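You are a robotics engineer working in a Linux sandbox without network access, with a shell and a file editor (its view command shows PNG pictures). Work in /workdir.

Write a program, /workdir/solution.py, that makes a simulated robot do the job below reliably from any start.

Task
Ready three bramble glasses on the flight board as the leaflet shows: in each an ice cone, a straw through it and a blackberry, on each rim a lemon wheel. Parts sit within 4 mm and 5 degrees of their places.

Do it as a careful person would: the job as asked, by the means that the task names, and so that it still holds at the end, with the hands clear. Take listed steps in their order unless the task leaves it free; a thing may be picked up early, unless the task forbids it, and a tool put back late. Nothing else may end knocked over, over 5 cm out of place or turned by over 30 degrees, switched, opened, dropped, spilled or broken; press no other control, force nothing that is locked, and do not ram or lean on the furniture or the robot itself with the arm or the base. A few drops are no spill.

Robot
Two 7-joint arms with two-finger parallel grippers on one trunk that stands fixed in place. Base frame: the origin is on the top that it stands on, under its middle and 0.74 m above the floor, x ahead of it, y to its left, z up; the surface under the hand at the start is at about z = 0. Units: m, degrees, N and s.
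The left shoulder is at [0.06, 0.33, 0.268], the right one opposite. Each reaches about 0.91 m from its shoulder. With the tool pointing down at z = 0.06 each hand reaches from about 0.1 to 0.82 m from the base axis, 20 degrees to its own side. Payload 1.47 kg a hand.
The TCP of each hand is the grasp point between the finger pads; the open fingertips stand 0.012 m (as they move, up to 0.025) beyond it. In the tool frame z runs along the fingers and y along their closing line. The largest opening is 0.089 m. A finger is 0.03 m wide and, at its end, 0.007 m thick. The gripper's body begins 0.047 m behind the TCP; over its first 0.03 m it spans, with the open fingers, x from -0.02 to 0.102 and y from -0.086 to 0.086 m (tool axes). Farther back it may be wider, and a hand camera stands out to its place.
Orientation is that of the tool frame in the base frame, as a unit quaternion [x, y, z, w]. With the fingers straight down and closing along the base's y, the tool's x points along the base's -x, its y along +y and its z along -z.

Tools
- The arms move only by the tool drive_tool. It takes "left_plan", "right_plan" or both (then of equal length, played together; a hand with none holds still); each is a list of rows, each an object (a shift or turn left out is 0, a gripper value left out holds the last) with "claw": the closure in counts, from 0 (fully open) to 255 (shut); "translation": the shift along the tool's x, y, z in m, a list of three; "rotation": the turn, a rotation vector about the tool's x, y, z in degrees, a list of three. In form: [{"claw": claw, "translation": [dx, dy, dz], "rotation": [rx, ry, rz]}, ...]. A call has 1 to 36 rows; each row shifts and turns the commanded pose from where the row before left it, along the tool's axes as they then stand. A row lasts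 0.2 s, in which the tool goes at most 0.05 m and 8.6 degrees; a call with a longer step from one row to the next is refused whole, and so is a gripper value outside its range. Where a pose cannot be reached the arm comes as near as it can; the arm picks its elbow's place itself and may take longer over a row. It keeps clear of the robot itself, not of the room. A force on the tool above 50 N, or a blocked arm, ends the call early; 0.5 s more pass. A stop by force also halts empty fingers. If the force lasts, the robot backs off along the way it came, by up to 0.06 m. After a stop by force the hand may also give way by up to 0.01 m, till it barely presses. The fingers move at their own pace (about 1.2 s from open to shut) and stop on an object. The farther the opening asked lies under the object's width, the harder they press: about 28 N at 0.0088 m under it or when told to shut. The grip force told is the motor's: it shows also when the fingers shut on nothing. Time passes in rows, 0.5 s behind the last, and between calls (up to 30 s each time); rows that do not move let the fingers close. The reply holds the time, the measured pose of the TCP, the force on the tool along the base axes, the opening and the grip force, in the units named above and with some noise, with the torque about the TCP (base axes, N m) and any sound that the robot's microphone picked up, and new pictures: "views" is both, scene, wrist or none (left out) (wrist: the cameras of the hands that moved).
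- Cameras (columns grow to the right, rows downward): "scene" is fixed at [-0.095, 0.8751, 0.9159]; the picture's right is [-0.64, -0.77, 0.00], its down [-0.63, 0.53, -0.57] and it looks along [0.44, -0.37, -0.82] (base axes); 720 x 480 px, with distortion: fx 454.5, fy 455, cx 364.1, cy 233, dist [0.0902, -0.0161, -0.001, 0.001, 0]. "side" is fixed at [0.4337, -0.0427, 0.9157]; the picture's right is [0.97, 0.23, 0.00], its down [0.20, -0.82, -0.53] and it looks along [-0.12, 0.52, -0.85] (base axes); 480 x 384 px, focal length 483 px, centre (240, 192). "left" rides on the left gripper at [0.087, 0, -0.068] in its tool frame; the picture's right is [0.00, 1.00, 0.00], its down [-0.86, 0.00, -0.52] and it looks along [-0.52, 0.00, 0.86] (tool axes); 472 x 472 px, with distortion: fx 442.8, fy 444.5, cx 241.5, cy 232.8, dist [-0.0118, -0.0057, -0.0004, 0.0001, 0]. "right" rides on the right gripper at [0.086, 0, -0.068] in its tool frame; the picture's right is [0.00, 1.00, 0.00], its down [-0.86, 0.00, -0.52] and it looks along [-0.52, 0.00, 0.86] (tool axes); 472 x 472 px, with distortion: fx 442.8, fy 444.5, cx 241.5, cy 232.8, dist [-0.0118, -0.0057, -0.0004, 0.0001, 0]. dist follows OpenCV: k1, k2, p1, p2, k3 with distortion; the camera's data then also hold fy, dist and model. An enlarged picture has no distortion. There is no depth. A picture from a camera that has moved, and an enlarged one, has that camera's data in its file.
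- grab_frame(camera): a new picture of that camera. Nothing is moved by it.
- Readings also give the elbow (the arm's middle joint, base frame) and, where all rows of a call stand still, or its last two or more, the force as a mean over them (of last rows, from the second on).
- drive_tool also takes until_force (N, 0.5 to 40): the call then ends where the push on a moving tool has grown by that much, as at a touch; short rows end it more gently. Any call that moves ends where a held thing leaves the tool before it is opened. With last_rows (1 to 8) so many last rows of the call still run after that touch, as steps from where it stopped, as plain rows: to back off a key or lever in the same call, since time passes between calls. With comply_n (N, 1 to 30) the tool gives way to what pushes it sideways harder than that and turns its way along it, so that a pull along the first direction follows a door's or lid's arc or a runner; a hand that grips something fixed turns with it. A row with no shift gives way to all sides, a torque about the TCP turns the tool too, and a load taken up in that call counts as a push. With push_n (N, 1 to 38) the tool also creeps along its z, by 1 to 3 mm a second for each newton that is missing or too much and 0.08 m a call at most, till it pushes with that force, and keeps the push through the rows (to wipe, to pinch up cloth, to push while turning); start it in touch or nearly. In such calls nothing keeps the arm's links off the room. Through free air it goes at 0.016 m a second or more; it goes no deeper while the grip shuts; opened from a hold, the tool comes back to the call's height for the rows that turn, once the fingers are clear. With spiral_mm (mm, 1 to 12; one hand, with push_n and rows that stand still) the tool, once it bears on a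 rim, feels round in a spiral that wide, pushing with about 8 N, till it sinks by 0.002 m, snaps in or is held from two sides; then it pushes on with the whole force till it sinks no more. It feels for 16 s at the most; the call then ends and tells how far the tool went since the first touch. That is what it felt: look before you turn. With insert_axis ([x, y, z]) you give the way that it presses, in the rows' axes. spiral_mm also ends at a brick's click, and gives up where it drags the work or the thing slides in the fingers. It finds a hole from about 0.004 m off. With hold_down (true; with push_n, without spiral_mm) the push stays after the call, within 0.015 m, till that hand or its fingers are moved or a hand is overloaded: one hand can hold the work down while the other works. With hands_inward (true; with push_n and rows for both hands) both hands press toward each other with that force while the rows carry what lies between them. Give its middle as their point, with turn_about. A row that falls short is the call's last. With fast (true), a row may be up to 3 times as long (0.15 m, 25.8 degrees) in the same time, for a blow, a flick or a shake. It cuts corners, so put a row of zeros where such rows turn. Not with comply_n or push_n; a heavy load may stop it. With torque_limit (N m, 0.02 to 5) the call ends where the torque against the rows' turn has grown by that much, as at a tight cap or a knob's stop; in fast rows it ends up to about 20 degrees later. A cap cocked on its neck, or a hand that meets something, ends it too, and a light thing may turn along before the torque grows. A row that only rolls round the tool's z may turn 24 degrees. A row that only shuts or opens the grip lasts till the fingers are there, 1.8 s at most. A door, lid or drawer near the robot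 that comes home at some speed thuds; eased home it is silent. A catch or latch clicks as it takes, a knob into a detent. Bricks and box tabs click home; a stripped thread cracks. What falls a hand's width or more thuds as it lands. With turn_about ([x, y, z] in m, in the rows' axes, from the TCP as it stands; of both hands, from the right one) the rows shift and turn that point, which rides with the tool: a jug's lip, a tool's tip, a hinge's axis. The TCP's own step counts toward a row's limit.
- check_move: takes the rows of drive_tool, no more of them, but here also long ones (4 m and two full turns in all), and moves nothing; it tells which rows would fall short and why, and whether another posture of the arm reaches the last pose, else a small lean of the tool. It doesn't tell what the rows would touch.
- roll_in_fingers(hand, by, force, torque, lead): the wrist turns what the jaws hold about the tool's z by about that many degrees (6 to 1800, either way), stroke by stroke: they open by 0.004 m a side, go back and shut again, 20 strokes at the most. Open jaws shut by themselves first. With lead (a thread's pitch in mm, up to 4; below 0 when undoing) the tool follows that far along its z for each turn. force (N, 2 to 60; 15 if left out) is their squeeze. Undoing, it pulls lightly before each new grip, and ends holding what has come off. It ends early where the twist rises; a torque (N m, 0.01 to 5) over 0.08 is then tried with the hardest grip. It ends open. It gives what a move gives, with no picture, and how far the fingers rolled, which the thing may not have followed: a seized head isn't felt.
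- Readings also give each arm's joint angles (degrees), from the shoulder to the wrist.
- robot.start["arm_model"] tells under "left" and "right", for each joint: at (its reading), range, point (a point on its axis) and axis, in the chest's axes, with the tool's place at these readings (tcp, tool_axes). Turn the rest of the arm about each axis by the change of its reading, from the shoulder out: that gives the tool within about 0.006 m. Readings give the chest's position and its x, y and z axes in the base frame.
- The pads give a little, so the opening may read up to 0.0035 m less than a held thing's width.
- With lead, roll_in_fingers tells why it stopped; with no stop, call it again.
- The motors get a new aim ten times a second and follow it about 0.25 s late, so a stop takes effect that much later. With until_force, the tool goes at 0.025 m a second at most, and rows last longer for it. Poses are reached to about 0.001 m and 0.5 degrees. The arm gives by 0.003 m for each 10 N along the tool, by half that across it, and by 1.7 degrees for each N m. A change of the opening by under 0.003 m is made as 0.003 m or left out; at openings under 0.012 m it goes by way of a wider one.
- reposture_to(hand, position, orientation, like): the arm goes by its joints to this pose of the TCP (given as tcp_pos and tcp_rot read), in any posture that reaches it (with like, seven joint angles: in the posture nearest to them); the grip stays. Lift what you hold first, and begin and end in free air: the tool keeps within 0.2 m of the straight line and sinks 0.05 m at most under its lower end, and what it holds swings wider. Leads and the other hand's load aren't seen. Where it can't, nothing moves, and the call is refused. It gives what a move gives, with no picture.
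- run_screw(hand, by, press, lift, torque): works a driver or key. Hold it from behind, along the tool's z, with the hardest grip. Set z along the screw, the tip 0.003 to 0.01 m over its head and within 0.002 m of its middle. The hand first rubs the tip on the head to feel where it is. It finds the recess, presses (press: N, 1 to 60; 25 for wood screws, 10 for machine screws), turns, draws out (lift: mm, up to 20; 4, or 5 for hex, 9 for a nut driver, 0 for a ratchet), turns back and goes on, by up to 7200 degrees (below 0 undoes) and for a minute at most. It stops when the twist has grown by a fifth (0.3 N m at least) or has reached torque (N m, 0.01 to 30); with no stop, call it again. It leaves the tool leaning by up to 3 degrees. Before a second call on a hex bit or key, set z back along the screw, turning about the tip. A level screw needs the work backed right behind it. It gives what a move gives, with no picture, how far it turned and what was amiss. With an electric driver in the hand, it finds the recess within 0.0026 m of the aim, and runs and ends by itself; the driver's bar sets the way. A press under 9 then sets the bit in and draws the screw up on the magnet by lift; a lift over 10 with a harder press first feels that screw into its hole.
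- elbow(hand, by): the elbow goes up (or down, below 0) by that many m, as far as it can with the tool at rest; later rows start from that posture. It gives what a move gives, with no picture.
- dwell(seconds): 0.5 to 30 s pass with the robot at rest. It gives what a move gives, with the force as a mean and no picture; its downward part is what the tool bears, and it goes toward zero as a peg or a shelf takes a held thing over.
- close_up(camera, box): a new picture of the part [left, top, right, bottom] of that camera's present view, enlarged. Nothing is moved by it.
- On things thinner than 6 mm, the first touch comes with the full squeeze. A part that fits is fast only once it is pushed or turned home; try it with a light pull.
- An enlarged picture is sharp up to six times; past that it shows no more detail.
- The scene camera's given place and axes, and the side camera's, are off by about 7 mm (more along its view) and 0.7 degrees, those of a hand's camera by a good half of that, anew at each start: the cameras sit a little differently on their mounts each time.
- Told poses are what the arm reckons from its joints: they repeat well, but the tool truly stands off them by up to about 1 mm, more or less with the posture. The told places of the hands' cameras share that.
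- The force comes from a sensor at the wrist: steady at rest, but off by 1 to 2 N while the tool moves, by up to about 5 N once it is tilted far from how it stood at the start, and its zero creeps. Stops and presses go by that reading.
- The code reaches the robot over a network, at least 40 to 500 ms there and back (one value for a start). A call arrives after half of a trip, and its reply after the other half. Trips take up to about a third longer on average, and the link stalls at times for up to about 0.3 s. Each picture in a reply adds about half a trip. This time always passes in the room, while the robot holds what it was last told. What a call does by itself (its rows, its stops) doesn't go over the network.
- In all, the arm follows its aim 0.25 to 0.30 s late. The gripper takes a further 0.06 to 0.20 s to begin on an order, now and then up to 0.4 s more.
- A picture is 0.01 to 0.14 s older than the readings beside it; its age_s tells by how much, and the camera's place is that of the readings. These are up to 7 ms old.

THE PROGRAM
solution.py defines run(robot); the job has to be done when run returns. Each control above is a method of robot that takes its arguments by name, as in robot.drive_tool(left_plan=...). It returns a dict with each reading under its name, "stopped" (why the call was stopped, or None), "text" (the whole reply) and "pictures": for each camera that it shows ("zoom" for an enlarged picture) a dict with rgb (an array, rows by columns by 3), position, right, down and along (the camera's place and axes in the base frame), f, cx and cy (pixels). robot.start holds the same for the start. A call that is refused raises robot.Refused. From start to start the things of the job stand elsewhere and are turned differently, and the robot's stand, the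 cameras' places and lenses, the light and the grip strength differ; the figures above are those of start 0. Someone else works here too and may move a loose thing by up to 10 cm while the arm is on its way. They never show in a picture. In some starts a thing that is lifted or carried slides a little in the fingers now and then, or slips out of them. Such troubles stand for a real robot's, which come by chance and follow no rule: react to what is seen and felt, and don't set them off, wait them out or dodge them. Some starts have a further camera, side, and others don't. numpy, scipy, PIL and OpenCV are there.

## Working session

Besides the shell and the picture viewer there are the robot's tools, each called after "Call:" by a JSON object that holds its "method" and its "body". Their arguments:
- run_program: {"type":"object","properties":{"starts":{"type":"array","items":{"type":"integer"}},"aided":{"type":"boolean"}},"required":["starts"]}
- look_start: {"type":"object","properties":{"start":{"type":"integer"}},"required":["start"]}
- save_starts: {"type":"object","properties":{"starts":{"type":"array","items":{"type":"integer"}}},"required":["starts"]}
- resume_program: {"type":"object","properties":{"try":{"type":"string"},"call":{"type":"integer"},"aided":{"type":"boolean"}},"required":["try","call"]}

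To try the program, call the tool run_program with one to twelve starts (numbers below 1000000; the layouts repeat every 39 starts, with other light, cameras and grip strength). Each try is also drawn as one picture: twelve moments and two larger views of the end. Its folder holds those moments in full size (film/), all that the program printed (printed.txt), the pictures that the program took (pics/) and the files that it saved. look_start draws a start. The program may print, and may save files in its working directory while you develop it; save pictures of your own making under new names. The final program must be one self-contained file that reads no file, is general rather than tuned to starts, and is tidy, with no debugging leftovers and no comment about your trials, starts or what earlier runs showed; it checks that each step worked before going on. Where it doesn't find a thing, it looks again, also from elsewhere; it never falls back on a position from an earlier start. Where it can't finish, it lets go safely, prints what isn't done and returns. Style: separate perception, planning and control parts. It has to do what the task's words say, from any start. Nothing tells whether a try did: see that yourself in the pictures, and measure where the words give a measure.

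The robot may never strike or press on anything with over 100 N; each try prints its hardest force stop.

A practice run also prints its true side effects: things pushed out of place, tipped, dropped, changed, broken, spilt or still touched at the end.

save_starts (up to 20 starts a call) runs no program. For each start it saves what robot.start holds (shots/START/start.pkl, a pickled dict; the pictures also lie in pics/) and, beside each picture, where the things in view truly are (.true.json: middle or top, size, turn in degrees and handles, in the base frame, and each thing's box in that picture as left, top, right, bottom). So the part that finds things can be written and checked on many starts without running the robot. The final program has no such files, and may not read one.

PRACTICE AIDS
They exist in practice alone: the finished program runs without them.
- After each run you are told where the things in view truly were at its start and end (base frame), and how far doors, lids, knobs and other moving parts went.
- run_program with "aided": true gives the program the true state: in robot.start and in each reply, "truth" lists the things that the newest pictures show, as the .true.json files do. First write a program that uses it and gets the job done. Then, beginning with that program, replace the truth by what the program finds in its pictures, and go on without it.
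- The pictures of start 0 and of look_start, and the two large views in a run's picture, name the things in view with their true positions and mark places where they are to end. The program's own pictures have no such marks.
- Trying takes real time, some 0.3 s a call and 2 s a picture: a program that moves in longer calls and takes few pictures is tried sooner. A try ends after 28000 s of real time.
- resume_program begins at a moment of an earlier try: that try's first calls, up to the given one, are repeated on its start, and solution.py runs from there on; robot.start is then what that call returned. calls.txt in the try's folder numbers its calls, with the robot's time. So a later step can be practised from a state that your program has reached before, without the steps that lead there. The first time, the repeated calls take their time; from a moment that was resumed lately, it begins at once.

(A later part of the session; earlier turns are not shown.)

```bash
cd /workdir && cat parts/30_planning.py
```

```text
# ======================================================================================
# Planning: the arm's kinematics, its clearance, postures and routes
# ======================================================================================

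SHOULDER = {"left": np.array([0.06, 0.33, 0.268]), "right": np.array([0.06, -0.33, 0.268])}
MIRROR = {"left": np.array([1.0, -1.0, 1.0]), "right": np.ones(3)}
JOINT_SIGN = {"left": np.array([-1.0, 1, -1, 1, -1, 1, -1]), "right": np.ones(7)}
JOINT_LOW = np.radians([-175, -116, -175, 30, -175, 6, -175])     # the wrist is never bent through straight
JOINT_HIGH = np.radians([175, 118, 175, 181, 175, 178, 175])
JOINT_REST = np.radians([0, 19, 0, 86, 0, 51, 0])
REST_PULL = 0.058       # the share by which the robot draws a posture toward its rest, as far as the tool's pose allows
MOST_RISE = 0.2         # of the wrist over the elbow; beyond it, the robot does not keep to the posture asked for
UPPER_ARM = np.array([0.0525, 0.0, 0.293])
FOREARM = np.array([-0.0775, 0.0, 0.3425])
WRIST_TO_TCP = np.array([-0.076, 0.0, 0.247])
CAMERA_IN_TOOL = np.array([0.087, 0.0, -0.068])
CAMERA_SLANT = np.radians(31.1)
FULL_OPENING = 0.0888
COLUMN_RADIUS, COLUMN_TOP = 0.066, 0.31
CARRY_TILT = np.radians(10)

# Balls that cover the right arm's links: link, centre in the link's frame, radius.
ARM_BALLS = np.array([
    [1, 0, .066, .04, .055], [1, 0, .062, .11, .055], [1, 0, 0, .16, .05],
    [2, 0, 0, .22, .052], [2, .0525, .01, .293, .056],
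    [3, 0, -.072, 0, .05], [3, -.035, -.072, .045, .048], [3, -.07, -.066, .09, .048],
    [3, -.0775, 0, .1, .047], [3, -.0775, 0, .145, .045], [3, -.0775, 0, .19, .044],
    [4, 0, -.025, -.12, .037], [4, 0, -.055, -.08, .035], [4, 0, -.06, -.04, .035], [4, 0, -.06, 0, .038],
    [5, 0, 0, 0, .042], [5, -.076, 0, -.02, .044], [5, -.076, 0, .025, .042], [5, -.076, 0, .07, .042]])
ARM_LINKS = ARM_BALLS[:, 0].astype(int)
MAST_BALLS = np.array([[0.05, 0, 0.06, 0.04], [0, 0, 0.04, 0.055], [-0.12, 0, 0.78, 0.12]]
                      + [[-0.2 * z + 0.01, 0, z, 0.04] for z in np.arange(0.1, 0.72, 0.05)])


def fingertip_reach(opening):
    """How far the fingertips stand beyond the TCP at this opening."""
    swing = (opening / 2 - 0.0095) / 0.055
    return 0.025 - 0.055 * (1 - np.sqrt(1 - swing ** 2))


def hand_balls(opening):
    """Balls (x, y, z, radius in the tool frame) that cover the hand at this opening."""
    half, tip, share = opening / 2, fingertip_reach(opening), opening / FULL_OPENING
    joint = np.array([0, half + 0.012, tip - 0.048])
    knuckle = np.array([0, 0.048 + 0.032 * share, -0.039 - 0.031 * share ** 1.3])
    finger = ([[x, half + 0.0035, tip - 0.005, 0.005] for x in (-0.011, 0, 0.011)]
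              + [[x, half + 0.006, tip - d, 0.008] for x in (-0.008, 0.008) for d in (0.018, 0.032)]
              + [[*joint, 0.014], [*(joint + knuckle) / 2, 0.011], [*knuckle, 0.011]]
              + [[x, y, -0.058, 0.012] for x in (-0.009, 0.017) for y in (0.007, 0.024, 0.042)]
              + [[0.004, 0.026, -0.072, 0.026], [0, 0.02, -0.105, 0.034], [0, 0.012, -0.14, 0.038]])
    middle = [[0.004, 0, -0.071, 0.025], [-0.043, 0, -0.092, 0.021], [-0.043, 0, -0.11, 0.021],
              [0.091, 0, -0.083, 0.02], [0.05, 0, -0.115, 0.011], [0.068, 0, -0.104, 0.011]]
    return np.vstack([finger, np.array(finger) * [1, -1, 1, 1], middle])


def link_frames(side, q):
    """Origins (..., 7, 3) and axes (..., 7, 3, 3) of the links; the last is the tool."""
    q = np.asarray(q) * JOINT_SIGN[side]
    axes, r = [], np.eye(3)
    for k in range(7):
        r = r @ (rot_y(q[..., k]) if k % 2 else rot_z(q[..., k] + np.pi * (k == 6)))
        axes.append(r)
    shoulder = np.broadcast_to(SHOULDER[side], q.shape[:-1] + (3,))
    elbow = shoulder + axes[2] @ UPPER_ARM
    wrist = elbow + axes[3] @ FOREARM
    tcp = wrist + axes[5] @ WRIST_TO_TCP
    return np.stack([shoulder] * 3 + [elbow, wrist, wrist, tcp], -2), np.stack(axes, -3)


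def postures(side, pos, rot):
    """Joint angles (n, 7) that put the tool at this pose, one set for each few degrees of wrist roll."""
    q7 = np.radians(np.arange(-168.0, 169.0, 4.0))
    r6 = rot @ rot_z(-q7 - np.pi)
    reach = pos - r6 @ WRIST_TO_TCP - SHOULDER[side]
    a, b = np.linalg.norm(UPPER_ARM), np.linalg.norm(FOREARM)
    found = []
    with np.errstate(invalid="ignore"):
        q4 = (np.arccos(((reach ** 2).sum(1) - a * a - b * b) / (2 * a * b))
              + np.arctan2(UPPER_ARM[0], UPPER_ARM[2]) - np.arctan2(FOREARM[0], FOREARM[2]))
        d4 = rot_y(-q4) @ UPPER_ARM + FOREARM
        d6 = np.einsum("nji,nj->ni", r6, reach)
        spread = np.arccos(d4[:, 2] / np.hypot(d6[:, 0], d6[:, 2]))
        for q6 in -np.arctan2(d6[:, 0], d6[:, 2]) + np.array([spread, -spread]):
            d5 = np.einsum("nij,nj->ni", rot_y(q6), d6)
            q5 = np.arctan2(0, d4[:, 0]) - bearing(d5)
            r3 = r6 @ rot_y(-q6) @ rot_z(-q5) @ rot_y(-q4)
            for s in (1, -1):
                q1 = np.arctan2(s * r3[:, 1, 2], s * r3[:, 0, 2])
                q2 = s * np.arccos(np.clip(r3[:, 2, 2], -1, 1))
                q3 = np.arctan2(s * r3[:, 2, 1], -s * r3[:, 2, 0])
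                found.append(np.stack([q1, q2, q3, q4, wrap(q5), wrap(q6), q7], 1))
    q = np.concatenate(found) * JOINT_SIGN[side]
    return q[joint_margin(q) > 0]


def joint_margin(q):
    return np.minimum(q - JOINT_LOW, JOINT_HIGH - q).min(-1)


def jacobians(side, origins, axes):
    """How the tool shifts and turns with each joint (n, 7, 6), for these link frames."""
    joint_axes = np.stack([axes[:, k, :, 2 - k % 2] for k in range(7)], 1) * JOINT_SIGN[side][:, None]
    return np.concatenate([np.cross(joint_axes, origins[:, 6:] - origins), joint_axes], 2)


def posture_to_ask(side, q):
    """The posture to ask the robot for, such that its pull toward the rest brings it to q."""
    free = np.linalg.svd(jacobians(side, *link_frames(side, q[None]))[0])[0][:, 6]
    return np.clip(q - REST_PULL * free * (free @ (JOINT_REST - q)), JOINT_LOW, JOINT_HIGH)


def follow(side, q, pos, rot, steps):
    """Postures (steps, n, 7) that the arm's own control takes along straight lines to the poses."""
    origins, axes = link_frames(side, q)
    start, turn = origins[:, 6], rotvec_of(rot @ axes[:, 6].swapaxes(1, 2))
    first, path = axes[:, 6], []
    for share in np.arange(1, steps + 1) / steps:
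        for _ in range(2):
            origins, axes = link_frames(side, q)
            jacobian = jacobians(side, origins, axes)
            error = np.hstack([start + share * (pos - start) - origins[:, 6],
                               rotvec_of(matrix_of(share * turn) @ first @ axes[:, 6].swapaxes(1, 2))])
            normal = jacobian.swapaxes(1, 2) @ jacobian + 1e-6 * np.eye(6)
            q = q + (jacobian @ np.linalg.solve(normal, error[..., None]))[..., 0]
        path.append(q)


def follow_through(side, q, poses):
    """The postures (n, 7) that the arm's own control takes from q through the poses."""
    path = [q]
    for pos, rot in poses:
        path += list(follow(side, path[-1][None], pos[None], rot[None], 6)[:, 0])


def arm_balls(side, q, hand):
    """Centres (n, k, 3) and radii (k) of the balls of the arm and of `hand` in postures q (n, 7)."""
    origins, axes = link_frames(side, q)
    links = origins[:, ARM_LINKS] + np.einsum("nkij,kj->nki", axes[:, ARM_LINKS], ARM_BALLS[:, 1:4] * MIRROR[side])
    tool = origins[:, 6:] + hand[:, :3] @ axes[:, 6].swapaxes(1, 2)
    return np.concatenate([links, tool], 1), np.r_[ARM_BALLS[:, 4], hand[:, 3]]


def ball_gaps(centres, radii, others, other_radii):
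    """The least gap (n) between two sets of balls."""
    square = ((centres ** 2).sum(-1)[..., None] + (others ** 2).sum(-1)[..., None, :]
              - 2 * centres @ others.swapaxes(-1, -2))
    return (np.sqrt(np.maximum(square, 0)) - radii[:, None] - other_radii).min((-1, -2))


def post_gaps(centres, radii, posts):
    """The least gap (n) between balls and upright cylinders (x, y, radius, top) that stand on the table."""
    out = np.hypot(centres[..., 0, None] - posts[:, 0], centres[..., 1, None] - posts[:, 1]) - posts[:, 2]
    over = centres[..., 2, None] - posts[:, 3]
    gap = np.hypot(np.maximum(out, 0), np.maximum(over, 0)) + np.minimum(np.maximum(out, over), 0)
    return (gap.min(-1) - radii).min(-1)


@dataclass
class Space:
    """What one arm has to keep clear of."""
    side: str
    room: "Room"
    posts: np.ndarray       # the job's things, as upright cylinders
    other_arm: np.ndarray   # balls

    def room_gap(self, centres, radii):
        gap = self.room.gap(centres, radii)
        return np.minimum(gap, post_gaps(centres, radii, self.posts)) if len(self.posts) else gap

    def hand_gap(self, pos, rot, hand):
        """Clearance (n) of the hand alone at tool poses (n, 3), (n, 3, 3)."""
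        centres = pos[:, None] + hand[:, :3] @ rot.swapaxes(1, 2)
        return np.minimum(self.room_gap(centres, hand[:, 3]), self.column_gap(centres, hand[:, 3]) - 0.014)

    def column_gap(self, centres, radii):
        return post_gaps(centres, radii, np.array([[*s[:2], COLUMN_RADIUS, COLUMN_TOP] for s in SHOULDER.values()]))

    def gap(self, q, hand, links_only=False):
        """Clearance (n) of the whole arm in postures (n, 7); `links_only` leaves out hand against room."""
        centres, radii = arm_balls(self.side, q, hand)
        link = np.r_[ARM_LINKS, np.full(len(hand), 6)]
        fixed = np.vstack([MAST_BALLS, self.other_arm])
        heights = link_frames(self.side, q)[0][..., 2]

        def pick(mask):
            return centres[:, mask], radii[mask]

        gaps = [self.room_gap(*pick(link < 6)) - 0.012,
                self.room.wall_y - (centres[..., 1] + radii)[:, link <= 3].max(1) - 0.045,
                self.column_gap(*pick((link >= 3) & (link < 6))) + 0.004,
                self.column_gap(*pick(link == 6)) - 0.014,
                ball_gaps(*pick(link >= 2), fixed[:, :3], fixed[:, 3]) - 0.01,
                ball_gaps(*pick((link == 4) | (link == 5)), *pick(link <= 2)) + 0.002,
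                ball_gaps(*pick(link == 6), *pick(link <= 2)) - 0.037,
                ball_gaps(*pick(link == 6), *pick(link == 3)),
                joint_margin(q) * 0.15 - 0.006,
                MOST_RISE - (heights[:, 4] - heights[:, 3])]
        if not links_only:
            gaps.append(self.room_gap(*pick(link == 6)))
        return np.min(gaps, 0)


@dataclass
class Stand:
    """A way to work at one place: the tool's axes and its places from above down to the work."""
    rot: np.ndarray
    path: list
    cost: float = 0.0
    posture: np.ndarray = None  # at the path's first place
    note: object = None


def tightness(gap):
    """The cost of a clearance."""
    return np.where(gap > 0, 4 * np.exp(-np.maximum(gap, 0) / 0.008), np.inf)


def awkwardness(side, q, now):
    """The cost of postures: far from the present one, or far from elbow up."""
    elbow = link_frames(side, q)[0][:, 3]
    return (0.12 * np.abs(q - now).max(1) + 0.04 * np.abs(q - now).sum(1) + 0.1 * q[:, 2] ** 2
            + 0.05 * q[:, 4] ** 2 + 3 * np.maximum(0.45 - elbow[:, 2], 0) + 0.4 * np.maximum(q[:, 6] ** 2 - 6, 0))


def best_stands(space, stands, hand, now, count=4):
    """The stands that the arm can take, each with its best posture and cost, the cheapest first."""
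    side, seeds, owner = space.side, [], []
    for k, stand in enumerate(stands):
        places = np.concatenate([np.linspace(a, b, 5) for a, b in zip(stand.path, stand.path[1:] or stand.path)])
        stand.cost += float(tightness(space.hand_gap(places, np.array([stand.rot]), hand).min()))
        q = postures(side, stand.path[-1], stand.rot) if np.isfinite(stand.cost) else []
        if len(q):
            seeds.append(q)
            owner += [k] * len(q)
    if not seeds:
        return []
    q, owner = np.concatenate(seeds), np.array(owner)
    base = np.array([s.cost for s in stands])
    order = np.argsort(base[owner] + awkwardness(side, q, now))
    kept, costs = [], []
    for chunk in np.array_split(order, len(order) // 400 + 1):
        gap = space.gap(q[chunk], hand, links_only=True)
        kept += list(chunk[gap > 0])
        costs += list((base[owner[chunk]] + awkwardness(side, q[chunk], now) + tightness(gap))[gap > 0])
        if np.sum(np.array(costs) < base[owner[chunk[-1]]] + awkwardness(side, q[chunk[-1:]], now)[0] + 0.3) > 120:
            break
    if not kept:
        return []
    kept = np.array(kept)[np.argsort(costs)[:160]]
    q, owner = q[kept], owner[kept]
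    gap = space.gap(q, hand, links_only=True)
    rot = np.array([stands[k].rot for k in owner])
    for i in range(len(stands[0].path) - 2, -1, -1):
        place = np.array([stands[k].path[i] for k in owner])
        path = follow(side, q, place, rot, 6)
        for through in path[1::2]:
            gap = np.minimum(gap, space.gap(through, hand, links_only=True))
        jump = np.abs(np.diff(np.concatenate([q[None], path]), axis=0)).max((0, 2))
        q = path[-1]
        gap[(jump > 0.35) | (np.linalg.norm(link_frames(side, q)[0][:, 6] - place, axis=1) > 0.001)] = -1
    cost = base[owner] + awkwardness(side, q, now) + tightness(gap)
    chosen = {}
    for i in np.argsort(cost):
        if np.isfinite(cost[i]) and owner[i] not in chosen and len(chosen) < count:
            stand = stands[owner[i]]
            chosen[owner[i]] = Stand(stand.rot, stand.path, float(cost[i]), q[i], stand.note)
    return list(chosen.values())


def tilts(side, q, upright):
    """How far from the vertical the tool-frame direction `upright` points in postures q (n, 7)."""
    return np.arccos(np.clip((link_frames(side, q)[1][:, 6] @ upright)[:, 2], -1, 1))


def levelled(side, q, upright):
    """The postures near q (n, 7) that have the TCP at the same place and `upright` vertical."""
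    origins, axes = link_frames(side, q)
    turn = np.cross(axes[:, 6] @ upright, UP) / np.sinc(tilts(side, q, upright) / np.pi)[:, None]
    return follow(side, q, origins[:, 6], matrix_of(turn) @ axes[:, 6], 5)[-1]


def plan_route(space, start, goal, hand, upright=None):
    """Postures to pass through from start to goal (the last one), straight in the joints; None if none is found.

    With `upright`, that direction of the tool frame keeps near the vertical all the way."""
    ends = np.array([start, goal])
    end_gaps = space.gap(ends, hand)
    most_tilt = None if upright is None else CARRY_TILT + tilts(space.side, ends, upright).max()

    def way(a, b):
        if upright is None or tilts(space.side, np.linspace(a, b, 12), upright).max() < most_tilt / 2:
            return [b]
        between = np.linspace(a, b, int(np.abs(b - a).max() / 0.7) + 3)[1:-1]
        return list(levelled(space.side, between, upright)) + [b]

    def clear(a, b, margin):
        stops = [a] + way(a, b)
        q = np.concatenate([np.linspace(c, d, int(np.abs(d - c).max() / 0.04) + 2) for c, d in zip(stops, stops[1:])])
        if upright is not None and tilts(space.side, q, upright).max() > most_tilt:
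            return False
        to_ends = np.abs(q[:, None] - ends).max(2)
        need = np.minimum(margin, (end_gaps - 0.003 + 0.02 * to_ends).min(1))
        coarse = slice(None, None, 5)
        return (space.gap(q[coarse], hand) > need[coarse]).all() and (space.gap(q, hand) > need).all()

    def shortened(route, margin):
        out, i = [], 0
        while i < len(route) - 1:
            j = next(j for j in range(len(route) - 1, i, -1) if j == i + 1 or clear(route[i], route[j], margin))
            out += way(route[i], route[j])
            i = j
        return out

    rng = np.random.default_rng(0)
    origins, axes = link_frames(space.side, ends)
    raised = [follow(space.side, ends, origins[:, 6] + rise * UP, axes[:, 6], 6)[-1] for rise in (0.06, 0.14)]
    for margin in (0.025, 0.012):
        for via in [[]] + [[r[0]] for r in raised] + [[r[1]] for r in raised] + [list(r) for r in raised]:
            route = [start] + via + [goal]
            if all(clear(a, b, margin) for a, b in zip(route, route[1:])):
                return shortened(route, margin)
        trees = [[(start, None)], [(goal, None)]]
        for attempt in range(300):
            spread = 0.25 + attempt / 250
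            samples = start + rng.uniform(-0.1, 1.1, (24, 1)) * (goal - start) + rng.normal(0, spread, (24, 7))
            samples = samples[link_frames(space.side, samples)[1][:, 6, 2, 2] < -0.6]
            if upright is not None and len(samples):
                samples = levelled(space.side, samples, upright)
            if len(samples):
                samples = samples[space.gap(samples, hand) > margin + 0.005]
            if not len(samples):
                continue
            joined = []
            for tree in trees:
                near = np.argsort([np.linalg.norm(node - samples[0]) for node, _ in tree])[:2]
                parent = next((i for i in near if clear(tree[i][0], samples[0], margin)), None)
                if parent is not None:
                    tree.append((samples[0], parent))
                    joined.append(tree)
            if len(joined) == 2:
                halves = []
                for tree in trees:
                    half, i = [], len(tree) - 1
                    while i is not None:
                        half.append(tree[i][0])
                        i = tree[i][1]
                    halves.append(half)
                return shortened(halves[0][::-1] + halves[1][1:], margin)
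    return None


def hops(side, start, goal):
    """A straight joint move cut into pieces over which the tool keeps near a straight line."""
    for count in range(1, 9):
        q = np.linspace(start, goal, 8 * count + 1)
        tcp = link_frames(side, q)[0][:, 6]
        pieces = [tcp[8 * k:8 * k + 9] for k in range(count)]
        if all(np.linalg.norm(p - np.linspace(p[0], p[-1], 9), axis=1).max() < 0.09
               and p[:, 2].min() > min(p[0, 2], p[-1, 2]) - 0.025 for p in pieces):
            break
    return list(q[8::8])
```

```bash
cd /workdir && cat parts/40_control.py; cat dev/debug.py dev/slip.py dev/l.sh dev/s.sh
```

```text
# ======================================================================================
# Control: one arm with its gripper and camera
# ======================================================================================

class Setback(Exception):
    """A step did not go as planned."""


class NoWay(Setback):
    """The arm cannot get to the work."""

    def __init__(self):
        super().__init__("the arm finds no way there")


class Refusal(Setback):
    """The robot has refused a call; nothing has moved."""


class Dropped(Setback):
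    """The held part has left the fingers."""

    def __init__(self):
        super().__init__("a part has slipped out of the fingers")


class Missing(Setback):
    """A thing is not where it was believed to be."""

    def __init__(self, kind, part=None):
        super().__init__(f"a {kind.name} was not found")
        self.kind, self.part = kind, part


class Rig:
    """The robot and its newest readings."""

    def __init__(self, robot):
        self.robot, self.reply = robot, robot.start

    def call(self, control, **arguments):
        try:
            reply = getattr(self.robot, control)(**arguments)
        except self.robot.Refused as refusal:
            raise Refusal(f"{control} was refused: {refusal}") from None
        self.reply = {**self.reply, **reply}
        if "left the tool" in (reply.get("stopped") or ""):
            raise Dropped
        return reply


class Hand:
    MAX_ROWS, ROW_TIME = 36, 0.2

    def __init__(self, rig, side):
        self.rig, self.side = rig, side
        self.camera = Camera()

    def reading(self, name):
        return np.array(self.rig.reply[f"{self.side}_{name}"], float)

    @property
    def pos(self):
        return self.reading("tcp_pos")

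    @property
    def rot(self):
        return Rotation.from_quat(self.reading("tcp_rot")).as_matrix()

    @property
    def pose(self):
        return Pose(self.pos, self.rot)

    @property
    def posture(self):
        return np.radians(self.reading("joint angles"))

    @property
    def opening(self):
        return float(self.reading("opening"))

    @property
    def squeeze(self):
        return float(self.reading("finger_force"))

    def drive(self, rows, **options):
        """Plays the rows; returns why they were stopped, or None."""
        for first in range(0, len(rows), self.MAX_ROWS):
            plan = {f"{self.side}_plan": rows[first:first + self.MAX_ROWS]}
            stopped = self.rig.call("drive_tool", **plan, **options)["stopped"]
            if stopped:
                return stopped
        return None

    def rows_through(self, poses, speed):
        """Rows along straight lines through the poses, easing in and out of each."""
        rows, pos, rot = [], self.pos, self.rot
        for goal, goal_rot in poses:
            shift, turn = goal - pos, rotvec_of(rot.T @ goal_rot)
            count = int(np.ceil(max(np.linalg.norm(shift) / (speed * self.ROW_TIME), np.linalg.norm(turn) / 0.13, 1)))
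            shares = np.r_[0.5, np.ones(count - 1), 0.5] if count > 1 else np.ones(1)
            for share in shares / shares.sum():
                rows.append({"translation": (share * shift @ rot).tolist(),
                             "rotation": np.degrees(share * turn).tolist()})
                rot = rot @ matrix_of(share * turn)
            pos = goal
        return rows

    def move_through(self, poses, speed=0.15):
        stopped = self.drive(self.rows_through(poses, speed))
        if stopped:
            raise Setback(f"the {self.side} hand was stopped: {stopped}")

    def move(self, pos, rot=None, speed=0.15):
        self.move_through([(pos, self.rot if rot is None else rot)], speed)

    def settle_at(self, pos, rot, speed=0.1):
        """Moves, and trims what is left of the error."""
        for _ in range(3):
            self.move(pos, rot, speed)
            if np.linalg.norm(self.pos - pos) < 0.0003 and np.linalg.norm(rotvec_of(self.rot.T @ rot)) < 0.002:
                return
        if np.linalg.norm(self.pos - pos) > 0.002:
            raise Setback(f"the {self.side} hand does not reach its aim")

    def settle_finely(self, pos, rot, direction):
        """The joints come to rest only at steps, which are about a millimetre at the tool.

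        This tries one such rest after the other, till the error along the direction is small."""
        rng = np.random.default_rng(0)
        for count in range(20):
            error = self.pos - pos
            if abs(error @ direction) < 0.0001 + 0.00001 * count and np.linalg.norm(error) < 0.0009:
                return
            self.move(pos + np.cross(direction, rng.uniform(-0.0005, 0.0005, 3)), rot @ rot_z(rng.uniform(-0.01, 0.01)), 0.02)

    def feel_toward(self, pos, force, speed=0.02):
        """Moves till the push on the tool has grown by `force`; tells whether it has."""
        return bool(self.drive(self.rows_through([(pos, self.rot)], speed), until_force=force))

    def bearing_side(self, depth):
        """Presses the load lightly on what it has touched, about `depth` under the TCP, and lifts it clear again.

        Returns the level direction in which the point of touch lies."""
        pos, force, moment = self.pos, self.reading("wrist_force"), self.reading("moment")
        self.move(pos - 0.0015 * UP, speed=0.01)
        force, moment = self.reading("wrist_force") - force, self.reading("moment") - moment
        self.move(pos + 0.002 * UP, speed=0.02)
        return unit(np.cross(UP, moment + depth * np.cross(UP, force)) + 1e-9)

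    @staticmethod
    def claw(opening):
        return float(255 * (1 - np.clip(opening / FULL_OPENING, 0, 1)))

    def mean_squeeze(self):
        """One reading is too noisy to tell a light grip from a mere touch."""
        readings = [self.squeeze]
        for _ in range(5):
            self.rig.call("dwell", seconds=0.5)
            readings.append(self.squeeze)
        return np.mean(readings)

    def holds(self, grip):
        """Whether the fingers squeeze something of the right width."""
        return (grip.holds[0] < self.opening < grip.holds[1] + 0.001
                and (self.squeeze > grip.squeeze or self.mean_squeeze() > grip.squeeze / 2))

    def set_opening(self, opening):
        self.drive([{"claw": self.claw(opening)}])
        return self.opening

    def close_on(self, asks, enough):
        """Asks for one opening after the other till the squeeze is enough, so that soft parts are not dented."""
        for count, ask in enumerate(asks):
            if count:
                self.set_opening(max(ask + 0.006, 0.013))   # small changes of the opening are not carried out
            self.set_opening(ask)
            if self.squeeze >= enough:
                return

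    def close_gently(self, narrowest, widest, enough):
        """Closes on a soft part whose width lies between these two.

        The jaws come to rest only at steps a millimetre apart, and press hard on a thing that is a whole step wider.
        So each try goes to a step just under the last opening that was too wide; where none lies, the jaws are
        turned round in mid-stroke, which shifts the steps."""
        step, wide, too_wide, squeeze = 0.001, widest + 0.013, widest, 0.0
        for _ in range(60):
            rests = np.array([self.set_opening(wide - less) for less in (0.001, 0.005, 0.009, 0.004)])
            phase = np.angle(np.exp(2j * np.pi * rests / step).mean()) / (2 * np.pi)
            aim = step * (np.floor(too_wide / step - 0.2 - phase) + phase)
            if aim > too_wide - (0.75 - 0.25 * squeeze / enough) * step:
                self.set_opening(aim + 0.35 * step)
                too_wide, squeeze = aim, self.mean_squeeze()
                if squeeze >= enough or aim < narrowest:
                    return
            self.drive([{"claw": self.claw(wide - 0.01 * (k % 2 == 0)), "translation": [0, 0, 0.0002 * (-1) ** k]}
                        for k in range(6)])

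    def reposture(self, posture):
        origins, axes = link_frames(self.side, posture)
        reply = self.rig.call("reposture_to", hand=self.side, position=origins[6].tolist(),
                              orientation=Rotation.from_matrix(axes[6]).as_quat().tolist(),
                              like=np.degrees(posture_to_ask(self.side, posture)).tolist())
        if reply["stopped"]:
            raise Setback(f"the {self.side} arm was stopped: {reply['stopped']}")

    def can_reach(self, poses):
        rows = self.rows_through(poses, 0.2)[:self.MAX_ROWS]
        return "fall short" not in self.rig.call("check_move", **{f"{self.side}_plan": rows})["text"]

    def view(self):
        picture = self.rig.call("grab_frame", camera=self.side)["pictures"][self.side]
        return View(self.camera, picture, self.pose, self.opening)


class Arm:
    """Takes a hand from stand to stand, clear of everything that the scene knows of."""
    STRAYED = 0.15      # a joint that is farther than this from what was asked

    def __init__(self, hand, other, scene):
        self.hand, self.other, self.scene = hand, other, scene

    def space(self, without=(), other_posture=None):
        other_posture = self.other.posture if other_posture is None else other_posture
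        centres, radii = arm_balls(self.other.side, other_posture[None], hand_balls(self.other.opening))
        return Space(self.hand.side, self.scene.room, self.scene.posts(without), np.c_[centres[0], radii])

    def travel(self, stands, load=None):
        """Goes to the first of the stands that there is a way to, and returns it. `load` is the held Part."""
        hand, space, balls = self.hand, self.space([load]), hand_balls(self.hand.opening)
        if load:
            balls = np.vstack([balls, Part(load.kind, hand.pose.inverse() @ load.pose).balls()])
        for stand in stands:
            upright = hand.rot.T @ UP
            level = load and load.kind is not BERRY and (stand.rot @ upright)[2] > np.cos(LEANING)
            with suppress(Refusal):
                if self.reach(stand.posture, space, balls, upright if level else None) and self.can_work(stand, space):
                    return stand
        raise NoWay

    def reach(self, goal, space, balls, upright):
        """Goes to the posture, if there is a route. Where the robot strays from that, the rest is planned anew."""
        hand = self.hand
        for _ in range(3):
            route = plan_route(space, hand.posture, goal, balls, upright)
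            if route is None:
                break
            steps = [q for a, b in zip([hand.posture] + route, route) for q in hops(hand.side, a, b)]
            for posture in steps:
                self.hop(posture, space, balls)
                if posture is steps[-1]:
                    return True
                if np.abs(hand.posture - posture).max() > self.STRAYED:
                    break
        return False

    def hop(self, posture, space, balls):
        """A short move by the joints. Close to its own body the robot takes it only as rows, where it picks the
        elbow's way itself; so that way is foreseen and checked."""
        hand = self.hand
        try:
            hand.reposture(posture)
        except Refusal:
            origins, axes = link_frames(hand.side, np.linspace(hand.posture, posture, 4)[1:])
            poses = list(zip(origins[:, 6], axes[:, 6]))
            path = follow_through(hand.side, hand.posture, poses)
            clear = space.gap(path[3:], balls).min() > 0 and np.abs(path[-1] - posture).max() < 0.2
            if not clear or not hand.can_reach(poses):
                raise
            hand.move_through(poses)

    def can_work(self, stand, space):
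        """Whether the arm can go along the stand's path from the posture that it has really taken."""
        hand, poses = self.hand, [(place, stand.rot) for place in stand.path]
        if len(poses) < 2:
            return True
        path = follow_through(hand.side, hand.posture, poses)
        return space.gap(path, hand_balls(hand.opening), links_only=True).min() > -0.012 and hand.can_reach(poses)

    def go_to_best(self, stands, opening=None, without=(), load=None):
        balls = hand_balls(opening or self.hand.opening)
        return self.travel(best_stands(self.space(without), stands, balls, self.hand.posture), load)

    @cached_property
    def parking(self):
        """Stands out of the other arm's way, the best first."""
        places = [part.pos for part in self.scene.stock] + 3 * [station.seat for station in self.scene.stations]
        busy = [place for place in places if level_distance(place, SHOULDER[self.other.side]) < 0.75]
        return plan_parking(self.space(), self.hand.posture, busy or [(0.3, 0.0), (0.3, -0.3)])

    def park(self):
        self.travel(self.parking)

    def look_at(self, point, distances, slants=(0.0, 0.25, 0.5), toward=None, unlike=None):
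        """A view of the point, if possible from the bearing `toward`; with `unlike`, from another side than that view."""
        turns = np.radians(np.arange(0.0, 360, 30))
        if unlike:
            turns = turns[np.cos(turns - bearing(unlike.tool.rot[:, 0])) < 0.3]
        self.go_to_best(look_stands(np.asarray(point, float), distances, slants, turns, toward))
        return self.hand.view()



import pickle, sys, time, traceback
np.set_printoptions(precision=1,suppress=True,linewidth=200)
LOG=open('log.txt','w'); REC=[]; G={'n':0,'truth':[],'clock':0}
NAMES={'serving glass':GLASS,'ice cone':CONE,'purple straw':STRAW,'lemon wheel':WHEEL,'garnish blackberry':BERRY,'flight board':BOARD}
def say(*a): print('%4d'%G['n'],*a,file=LOG,flush=True)
def mm(v): return np.round(np.asarray(v,float)*1000,1)
def caller(k=2):
    f=sys._getframe(k); out=[]
    while f and len(out)<3:
        if f.f_code.co_name not in ('measured','sight','go_to_best','wrapped','<lambda>','<listcomp>','<genexpr>','traced'): out.append(f.f_code.co_name)
        f=f.f_back
    return out
_call=Rig.call
def call(self,control,**a):
    try: r=_call(self,control,**a)
    except Refusal as e: say('   refusal',control,str(e)[:90],caller()); raise
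    except Dropped: G['n']+=1; say('   DROPPED',control,self.reply['stopped'][:40],mm(self.reply[G['job'].worker.hand.side+'_tcp_pos'])); raise
    G['n']+=1; G['clock']=r.get('clock',G['clock'])
    if 'truth' in r and control=='grab_frame': G['truth']=r['truth']
    heard=[l for l in r['text'].split('\n') if 'heard' in l]
    if heard or (r['stopped'] and 'asked' not in r['stopped'] and 'it sank' not in r['stopped']): say('   !!',control,r['stopped'],heard,mm(self.reply[G['job'].worker.hand.side+'_tcp_pos']))
    if control=='check_move' and 'fall short' in r['text']: say('   short:',r['text'][:160].replace('\n',' '))
    return r
Rig.call=call
_view=Hand.view
def view(self):
    v=_view(self); v.truth=G['truth']; v.index=len(REC)
    REC.append(dict(side=self.side,n=G['n'],tag='/'.join(caller()),truth=v.truth,tool=(v.tool.pos,v.tool.rot),opening=v.opening,cam={k:x for k,x in self.rig.reply['pictures'][self.side].items() if k!='rgb'},q=self.posture,mount=self.camera.mount,wood=self.camera.wood,fits=[]))
    return v
Hand.view=view
def err(kind,pose,truth):
    c=[t for t in truth if NAMES.get(t['name']) is kind]
    if not c: return ''
    t=min(c,key=lambda t:np.linalg.norm(t['centre']-pose.pos))
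    return 'ERR %s tilt %d'%(mm(pose.pos-t['centre']),t['tilt'])+(' yaw %.0f'%np.degrees(wrap(pose.yaw-np.radians(t['yaw']),np.pi)) if kind in(WHEEL,BERRY,BOARD) else '')
def trace_fit(name):
    f=globals()[name]
    def traced(part,views,*a,**k):
        fit=f(part,views,*a,**k); who=caller()[0]; V=views if isinstance(views,list) else [views]
        if who not in ('plain_in_all','calibrate','find_standing','find_fallen','fit_fallen') and V:
            REC[V[-1].index]['fits'].append((name,part.kind.name,(part.pose.pos,part.pose.rot),(fit.pose.pos,fit.pose.rot),fit.quality))
            say('  v%d %s %s %s q %.2f sh %.2f%s moved %s tilt %.1f'%(V[-1].index,who,name[4:],part.kind.name,fit.quality,fit.shown,'' if fit.confirms(part.kind) else ' UNCONFIRMED',mm(fit.pose.pos-part.pos),np.degrees(fit.pose.tilt)),err(part.kind,fit.pose,V[-1].truth))
        return fit
    globals()[name]=traced
for name in [n for n in list(globals()) if n.startswith('fit_') and n!='fit_outline']: trace_fit(name)
def trace(cls,name,after=None,before=None):
    if not hasattr(cls,name): return
    f=getattr(cls,name)
    def wrapped(self,*a,**k):
        if before: say(*before(self,*a,**k))
        try: r=f(self,*a,**k)
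        except Setback as e: say('  SETBACK in',name,type(e).__name__,e); raise
        if after: say(*after(self,r,*a,**k))
        return r
    setattr(cls,name,wrapped)
_next=Job.next_step
def next_step(self):
    r=_next(self)
    if r and r!=G.get('step'): say('==',r[0].name,r[1].index,'t=%d'%G['clock'])
    G['step']=r; return r
Job.next_step=next_step
trace(Job,'review',before=lambda s:('== review t=%d'%G['clock'],))
trace(Scout,'examine',after=lambda s,r,p:('  EXAMINED',r,mm(p.pos),'tilt %.0f'%np.degrees(p.pose.tilt),'lying' if p.lying else ''))
trace(Handler,'set_down',after=lambda s,r,sp:('  SETDOWN',mm(s.scene.stock[-1].pos),'tilt %.0f'%np.degrees(s.scene.stock[-1].pose.tilt)))
_jrun=Job.run
def jrun(self):
    try: _jrun(self)
    except Exception: say('Error',traceback.format_exc()); print(traceback.format_exc()[-600:]); raise
Job.run=jrun
for name in ('take','put','insert'): trace(Handler,name)
trace(Job,'check'); trace(Job,'bring')
trace(Handler,'shift_cone',before=lambda s,st,shift,e=None:('  SHIFT',mm(shift),'again' if e else '','skews',mm(s.skews)))
trace(Hand,'settle_finely',after=lambda s,r,p,rot,d:('  fine %.2f'%((s.pos-p)@d*1000),mm(s.pos-p)))
trace(Scout,'inspect',after=lambda s,r,st,kinds:('  MISFIT',*['%s %s %.0f'%(k.name,mm(s.scene.misfit(st.parts[k],st)[0]),np.degrees(s.scene.misfit(st.parts[k],st)[1])) for k in kinds],'UNSEEN '+str([p.kind.name for p in r]) if r else ''))
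trace(Scout,'find_board_again',after=lambda s,r:('board again',mm(s.scene.board.pos)))
def lost(s,r,k,*a,**kw):
    T={}
    for r in REC[-6:]:
        for t in r['truth']:
            if NAMES.get(t['name']) is k: T[tuple(t['centre'])]=t
    return ('TRUE',k.name,['%s %d'%(mm(t['centre']).round().astype(int),t['tilt']) for t in T.values()])
trace(Job,'search',after=lost)
trace(Scout,'look_round_board',after=lambda s,r:('ORIENT',s.hand.side,mm(s.hand.camera.mount)))
trace(Arm,'park',after=lambda s,r:('park',s.hand.side,mm(s.hand.pos)))
_flat=flat_of
def flat_of(t,w,l):
    r=_flat(t,w,l); say('  flat %.1f lean %.0f'%(np.degrees(r),np.degrees(l)),np.round(w*1000,2).tolist()); return r
trace(Worker,'effort',after=lambda s,r,p,*a:('  eff',s.hand.side,'%.1f'%r) if caller(3)[0] in ('assign',) else ('',))
trace(Job,'garnish_effort',after=lambda s,r,d:('effort %.1f %.1f'%(d,r),))
trace(Scout,'take_stock',after=lambda s,r,k,*a,**kw:('stock',k.name,[mm(p.pos).round().tolist() for p in s.scene.stocked(k)]))
trace(Scout,'survey',after=lambda s,r:('room %.2f %.2f %.2f'%(s.room.wall_y,s.room.back_x,s.room.clutter_y),'mount',mm(s.hand.camera.mount)))
trace(Hand,'close_on',after=lambda s,r,*a:('  closed %.1f mm %.1f N lean %.0f'%(s.opening*1000,s.squeeze,np.degrees(np.arcsin(-s.rot[2,0]))),))
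trace(Hand,'close_gently',after=lambda s,r,*a:('  closed %.1f mm %.1f N lean %.0f t=%d'%(s.opening*1000,s.squeeze,np.degrees(np.arcsin(-s.rot[2,0])),G['clock']),))
trace(Hand,'bearing_side',after=lambda s,r,*a:('  side',(r*100).round(),'toolx',(s.rot[:,0]*100).round()))
trace(Hand,'move',after=lambda s,r,*a,**k:('   moved',mm(s.pos),s.reading('wrist_force'),mm(s.reading('moment'))) if caller(3)[0]=='bearing_side' else ('',))
trace(Hand,'feel_toward',after=lambda s,r,p,*a,**k:('  feel',r,mm(s.pos-p),s.reading('wrist_force'),'lean %.0f'%np.degrees(np.arcsin(-s.rot[2,0]))))
trace(Arm,'travel',after=lambda s,r,*a,**k:('  travel cost %.1f'%r.cost,caller(3)[0]) if r.cost>3 else ('',))
_say=say
def say(*a):
    if a!=('',): _say(*a)
_rep=Hand.reposture
def rep(self,q):
    a=self.posture
    try: _rep(self,q)
    except Refusal: raise
    except Setback: say('  BLOCK from',np.degrees(a),'to',np.degrees(q),'at',np.degrees(self.posture)); raise
    if np.abs(self.posture-q).max()>.035: say('  OFFPOSTURE',np.degrees(q),'got',np.degrees(self.posture-q))
Hand.reposture=rep
_init=Job.__init__
def init(self,robot): _init(self,robot); G['job']=self
Job.__init__=init
_run=run
def run(robot):
    try: _run(robot)
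    except Exception: say(traceback.format_exc()); print(traceback.format_exc()[-600:])
    finally:
        j=G['job']; say('UNDONE',j.undone()) if j.undone() else 0; pickle.dump(REC,open('rec.pkl','wb')); say('end t=%d cpu %d'%(G['clock'],time.process_time()))
        if j.scene.board: pickle.dump(dict(board=(j.scene.board.pos,j.scene.board.pose.yaw),direction=j.scene.direction),open('end.pkl','wb'))
        T={}
        for r in REC[-8:]:
            for t in r['truth']: T[t['name'],tuple(t['centre'])]=t
        b=[t for t in T.values() if t['name']=='flight board']
        if b and j.scene.board:
            b=b[0]; yaw=np.radians(b['yaw']); yaw+=np.pi*(np.cos(yaw-j.scene.board.pose.yaw-j.scene.direction)<0)
            for kind in KINDS:
                out=[]
                for i in (-1,0,1):
                    f=Target(kind,b['centre']+i*SEAT_PITCH*heading(yaw),yaw).poses()[0]; c=[t for t in T.values() if NAMES.get(t['name']) is kind]
                    t=min(c,key=lambda t:np.linalg.norm(t['centre']-f.pos),default=None)
                    out.append('none' if t is None else '%s %d'%(mm(t['centre']-f.pos).round().astype(int),t['tilt'])+('/%.0f'%np.degrees(wrap(np.radians(t['yaw'])-f.yaw,np.pi)) if kind in(WHEEL,BERRY) else ''))
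                say('FINAL',kind.name.ljust(12),*out)
trace(Scene,'move_board',before=lambda s,p:('  !! board moved',mm(p.pos-s.board.pos),np.degrees(p.yaw-s.board.pose.yaw).round(1)))

DROP={STRAW:(1,3),WHEEL:(1,3),BERRY:(1,)}
_put=Handler.put; G['puts']=Counter()
def put(self,station):
    k=self.load.kind; G['puts'][k]+=1; hand=self.hand
    if G['puts'][k] in DROP.get(k,()):
        rng=np.random.default_rng(int(hand.pos[0]*1e5)); p=hand.pos; d=at_height(station.seat-p,0); d*=rng.uniform(.15,.4)
        q=at_height(p,max(p[2],{STRAW:.31,CONE:.24,GLASS:.22}.get(k,.21)))
        rows=hand.rows_through([(q,hand.rot),(q+d,hand.rot)],.12); rows[-3]['claw']=Hand.claw(self.grip.wide)
        say('DROP test',k.name,mm(q+d)); hand.drive(rows+[{}]*8); raise Dropped
    return _put(self,station)
Handler.put=put
#!/bin/bash
# notable events only
for d in "$@"; do for r in /workdir/runs/$d*; do echo "## $(basename $r)"; python3 - $r/log.txt <<'P'
import sys,re
out=''; cur=''; ev=[]
def flush():
    global out,ev
    if ev: out+='\n'+cur+' '+' '.join(ev[:7])+(' ...%d more'%(len(ev)-7) if len(ev)>7 else '')
    ev=[]
worst={}; last=''
for l in open(sys.argv[1]):
    n,l=l[:5].strip(),re.sub(r'\s+',' ',l[5:].strip()).replace('[ ','[').replace(' ]',']')
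    if l.startswith('=='): flush(); cur=n+' '+re.sub(r' t=.*','',l[3:])+':'; mis=0
    elif l.startswith('FINAL'):
        flush()
        v=[[float(x) for x in m.split()] for m in re.findall(r'\[([^\]]*)\]',l)]
        bad=len(v)<3 or any(sum(x*x for x in a)**.5>3.2 for a in v) or ('berry' not in l and any(abs(int(x))>4 for m in re.findall(r'\] (\d+)/?(-?\d+)?',l) for x in m if x))
        if bad: out+='\n'+l
    elif l.startswith('end'): flush(); out+='\n'+l
    elif l.startswith('MISFIT'):
        mis+=1
        if mis>3 and "review" not in cur or 'UNSEEN' in l: ev.append('redo'+re.sub(r'MISFIT [a-z ]+','',l))
    elif re.match(r'SETBACK in (bring|check|insert|set_down|search)|SETDOWN|EXAMINED|!!|DROP|.*Error|UNDONE|board again|TRUE',l):
        if l!=last or True: ev.append('<'+n+' '+l.replace('SETBACK in ','').replace('Setback ','').replace('Missing ','').replace(' was not found',' n/f')[:110 if l.startswith('TRUE') else 60]+'>')
        last=l
flush()
print(out.strip('\n'))
P
done; done
#!/bin/bash
# s.sh RUN FROM TO
awk -v a=$2 -v b=$3 '$1+0>=a && $1+0<=b' /workdir/runs/$1/log.txt | sed -E 's/ +/ /g; s/\[ /[/g; s/ \]/]/g; s/ tilt 0\.0//; s/ tilt 0$//; s/ sh 1\.00//; s/(sight_load|standing) //; s/ice cone/cone/; s/lemon wheel/wheel/; s/blackberry/berry/; s/UNCONFIRMED/UNC/' | cut -c1-${4:-130}
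```

```bash
cd /workdir && ls runs | tail -20; head -c 5000 <(dev/s.sh 069_start32 0 400 | grep -v OFFP); ls runs/069_start32; cat dev/state.py | head -50
```

```text
066_start19
066_start20
066_start21
066_start23
067_start16
068_start24
068_start25
068_start27
068_start28
068_start29
068_start30
069_start30
069_start31
069_start32
069_start33
069_start36
069_start37
070_start31
071_start31
072_start31
 2 park right [137.5 -619.1 368.]
 35 ORIENT left [0. 0. 0. 0. 0. 0.]
 39 v15 find_loose glass q 0.63 moved [-0.1 -0.1 0.] ERR [0.9 1.1 0.]
 39 v15 find_loose glass q 0.62 sh 0.70 moved [0. 0. 0.] ERR [1.6 1.9 0.]
 43 v17 find_loose glass q 0.72 moved [-0. -0. 0.] ERR [-1.2 -0.4 0.]
 43 stock glass [[390.0, 262.0, 48.0], [386.0, 412.0, 48.0], [226.0, 325.0, 48.0]]
 48 v19 find_loose cone q 0.50 moved [0. -0. 0.] ERR [-0.8 1.1 0.]
 48 v19 find_loose cone q 0.41 moved [-0. 0. 0.] ERR [-0.4 1.2 0.]
 48 v19 find_loose cone q 0.41 moved [-0. 0. 0.] ERR [-0.5 0.7 0.]
 48 v19 find_loose cone q 0.19 UNC moved [-0. 0. 0.] ERR [32.5 -24.6 0.]
 48 stock cone [[290.0, -221.0, 54.0], [471.0, -208.0, 54.0], [380.0, -214.0, 54.0]]
 50 SETBACK in travel NoWay the arm finds no way there
 50 v20 find_loose straw q 0.59 moved [0. -0. 0.] ERR [-0.1 -0.5 0.]
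 50 v20 find_loose straw q 0.58 moved [-0. 0. 0.] ERR [0.1 0. 0.]
 50 v20 find_loose straw q 0.57 moved [-0. 0. 0.] ERR [-0.2 -0.6 0.]
 50 v20 find_loose straw q 0.45 moved [0.2 -0.1 0.] ERR [26.8 -22.7 0.]
 50 v20 find_loose straw q 0.32 UNC moved [0. -0. 0.] ERR [22.4 -13.8 0.]
 50 v20 find_loose straw q 0.32 UNC moved [-0. 0. 0.] ERR [-15.3 20.1 0.]
 52 SETBACK in travel NoWay the arm finds no way there
 52 v21 find_loose straw q 0.56 moved [-0. 0. 0.] ERR [0.8 -0.4 0.]
 52 v21 find_loose straw q 0.56 moved [-0. 0. 0.] ERR [0.3 -1. 0.]
 52 v21 find_loose straw q 0.55 moved [-0.1 0. 0.] ERR [0.4 -1. 0.]
 52 v21 find_loose straw q 0.36 UNC moved [0.1 -0. 0.] ERR [36.3 -15.1 0.]
 52 v21 find_loose straw q 0.29 UNC moved [-0.9 0.4 0.] ERR [-8.3 -32.3 0.]
 52 v21 find_loose straw q 0.35 UNC moved [-0. 0. 0.] ERR [22.6 -18.3 0.]
 56 v23 find_loose straw q 0.56 moved [-0. -0. 0.] ERR [-0.2 0.3 0.]
 56 v23 find_loose straw q 0.54 moved [-0. -0. 0.] ERR [0.3 1. 0.]
 56 v23 find_loose straw q 0.52 moved [-0. -0. 0.] ERR [-0. 0.4 0.]
 56 v23 find_loose straw q 0.26 UNC moved [0. -0. 0.] ERR [22.7 -13.2 0.]
 56 stock straw [[489.0, -323.0, 88.0], [445.0, -335.0, 88.0], [402.0, -348.0, 88.0]]
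 60 v25 find_loose wheel q 0.49 moved [-0. -0. 0.] ERR [-0. 0.8 0.] tilt 0 yaw -0
 60 v25 find_loose wheel q 0.42 moved [-0. -0. 0.] ERR [0.1 0.3 0.] tilt 0 yaw -1
 60 v25 find_loose wheel q 0.45 moved [-0. 0. 0.] ERR [-0.2 0. 0.] tilt 0 yaw 1
 60 stock wheel [[437.0, 115.0, 32.0], [430.0, 159.0, 32.0], [444.0, 70.0, 32.0]]
 64 v27 find_loose berry q 0.71 moved [0. 0. 0.] ERR [0.3 1. 0.] tilt 0 yaw -2
 64 v27 find_loose berry q 0.70 moved [0. 0. 0.] ERR [-0. 1. 0.] tilt 0 yaw -3
 64 v27 find_loose berry q 0.68 moved [0. -0. 0.] ERR [0.6 0.9 0.] tilt 0 yaw -1
 64 v27 find_loose berry q 0.32 sh 0.65 UNC moved [-0.1 0.2 0.] ERR [-146.4 -104.1 0.] tilt 0 yaw -22
 64 stock berry [[451.0, -98.0, 13.0], [448.0, -52.0, 13.0], [445.0, -6.0, 13.0]]
 69 room 0.50 0.72 -0.41 mount [1.7 1.7 -1.1 2.2 3.1 0.2]
 69 effort 0.0 16.5
 69 effort 3.1 18.3
 69 == glass 1 t=129
 69 eff left 1.3
 76 v30 approach glass q 0.74 moved [-0.3 -0.6 0.] ERR [-0.6 -0.5 0.]
 80 v31 approach glass q 0.68 sh 0.82 moved [-0.3 -0.1 0.] ERR [-0.9 -0.6 0.]
 84 feel False [0.4 -0.2 0.4] [0.5 -0.1 0.] lean -30
 85 closed 81.2 mm 28.1 N lean -30
 86 v32 take gripped glass q 0.64 sh 0.30 moved [0.1 -0.1 -0.] ERR [0.2 0.3 -0.]
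 88 v33 held glass q 0.61 sh 0.31 moved [-0. 0.1 -0.] tilt 0.1 ERR [-0.9 0.1 -0.5]
 91 v34 held glass q 0.66 sh 0.30 moved [-0. 0.1 1.] ERR [-1. -0.4 0.9]
 91 v34 insert flight board q 0.32 sh 0.10 moved [-0.1 -1.3 0.] ERR [0.5 0.1 0.] tilt 0 yaw -0
 95 v35 held glass q 0.66 sh 0.30 moved [0.1 0.1 0.1] tilt 0.1 ERR [-0.4 0.9 0.5]
 99 feel True [0.1 0.2 7.1] [0.4 0.2 -3.3] lean -30
 106 v37 inspect flight board q 0.42 sh 0.60 moved [0. -0.5 0.] ERR [0.7 0.8 0.] tilt 0 yaw -0
 106 v37 inspect freely glass q 0.66 moved [0.3 0.2 -0.5] ERR [-0.4 0.4 -0.5]
 106 MISFIT glass [0.3 0.2 -0.5] 0 
 110 v39 inspect flight board q 0.41 sh 0.40 moved [0.2 0.1 0.] ERR [0.9 1.5 0.] tilt 0 yaw 0
 110 v39 inspect freely glass q 0.67 moved [0.4 0.1 0.8] ERR [0. 0.5 0.3]
 110 MISFIT glass [0.7 0.3 0.3] 0 
 110 == glass 0 t=202
 110 eff left 0.5
 117 v40 approach glass q 0.64 moved [-0.3 0.3 0.] ERR [0.1 0.7 0.]
 121 v41 approach glass q 0.38 moved [0. -0.4 0.] ERR [0.1 0.3 0.]
 125 feel False [0.6 0.2 0.8] [0.3 0.2 -0.2] lean -0
 126 closed 80.5 mm 28.2 N lean -0
 127 v42 take gripped glass q 0.64 sh 0.23 moved [0.5 0.9 -0.] ERR [-0.4 1.3 -0.]
 129 v43 held glass q 0.59 sh 0.23 moved [0.2 -0.5 0.6] tilt 0.2 ERR [0.3 -0.2 0.6]
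 132 v44 held glass q 0.65 sh 0.23 moved [-0.3 -0.3 0.5] tilt 0.1 ERR [0.6 0.3 0.9]
 132 v44 insert flight board q 0.51 sh 0.25 moved [-0.4 -2. 0.] ERR [0.3 -0.7 0.] tilt 0 yaw -1
 136 v45 held glass q 0.65 sh 0.23 moved [-0. -0.3 0.2] tilt 0.3 ERR [-0.1 -0. 1.]
 140 feel True [0.3 -0. 7.1] [0.4 0.5 -3.2] lean -0
 146 v47 inspect flight board q 0.43 sh 0.38 moved [0.5 0.9 0.] ERR [1.2 2.3 0.] tilt 0 yaw -0
 146 v47 inspect freely glass q 0.62 moved [0.6 0.6 1.1] ERR [0.6 0.4 1.1]
 146 MISFIT glass [0.6 0.6 1.1] 0 
 calls.txt
end.pkl
film
film.png
log.txt
pics
printed.txt
rec.pkl
solution.py
# usage: state.py RUN CALL  -> dev/st.py (scene at that call, from the truth seen so far)
from data import *
import re,pprint
run,n=sys.argv[1],int(sys.argv[2])
R=load(run); cam=Camera(); cam.wood=R[-1]['wood']; cam.mount=R[-1]['mount']
room=Room(); room.measure([view(r,cam) for r in R if 'find_wall' in r['tag'] or 'sweep' in r['tag']][:14])
log=open(f'/workdir/runs/{run}/log.txt').read()
room.wall_y,room.back_x,room.clutter_y=map(float,re.search(r'room (\S+) (\S+) (\S+)',log).groups())
E=pickle.load(open(f'/workdir/runs/{run}/end.pkl','rb'))
T={}
for r in R:
    if r['n']>n: break
    for t in r['truth']:
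        if t['name'] in NAMES and t['centre'][2]<NAMES[t['name']].final_height+.012:
            L=T.setdefault(t['name'],[]); L[:]=[o for o in L if level_distance(o['centre'],t['centre'])>.015]+[t]
parts=[]
for name,L in T.items():
    k=NAMES[name]; on=[t for t in L if min(level_distance(t['centre'],E['board'][0]+i*SEAT_PITCH*heading(E['board'][1])) for i in(-1,0,1))<.045]
    off=[t for t in L if t not in on]
    parts+=[(k.name,t['centre'],t['yaw']) for t in on+(off[len(on)-3:] if len(on)<3 else [])]
S=dict(mount=cam.mount.tolist(),wood=cam.wood.tolist(),room=(room.wall_y,room.back_x,room.clutter_y,room.free_x.round(3).tolist()),board=(E['board'][0].tolist(),E['board'][1]),direction=E['direction'],parts=parts)
open('/workdir/dev/st.py','w').write('STATE='+repr(S)+'''
def restore(robot):
    j=Job(robot); s=j.scene; S=STATE; c=j.hand.camera; c.mount,c.wood=np.array(S['mount']),np.array(S['wood'])
    r=s.room; r.wall_y,r.back_x,r.clutter_y,f=S['room']; r.free_x=np.array(f)
    s.set_board(Part(BOARD,standing(*S['board']))); s.direction=S['direction']
    for name,c,yaw in S['parts']:
        k=[k for k in KINDS if k.name==name][0]; p=Part(k,standing(c,np.radians(yaw)))
        st=min(s.stations,key=lambda st:level_distance(st.seat,c))
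        if level_distance(st.seat,c)<.045: st.parts[k]=p
        else: s.stock.append(p)
    return j
''')
print(len(parts),'parts')
```

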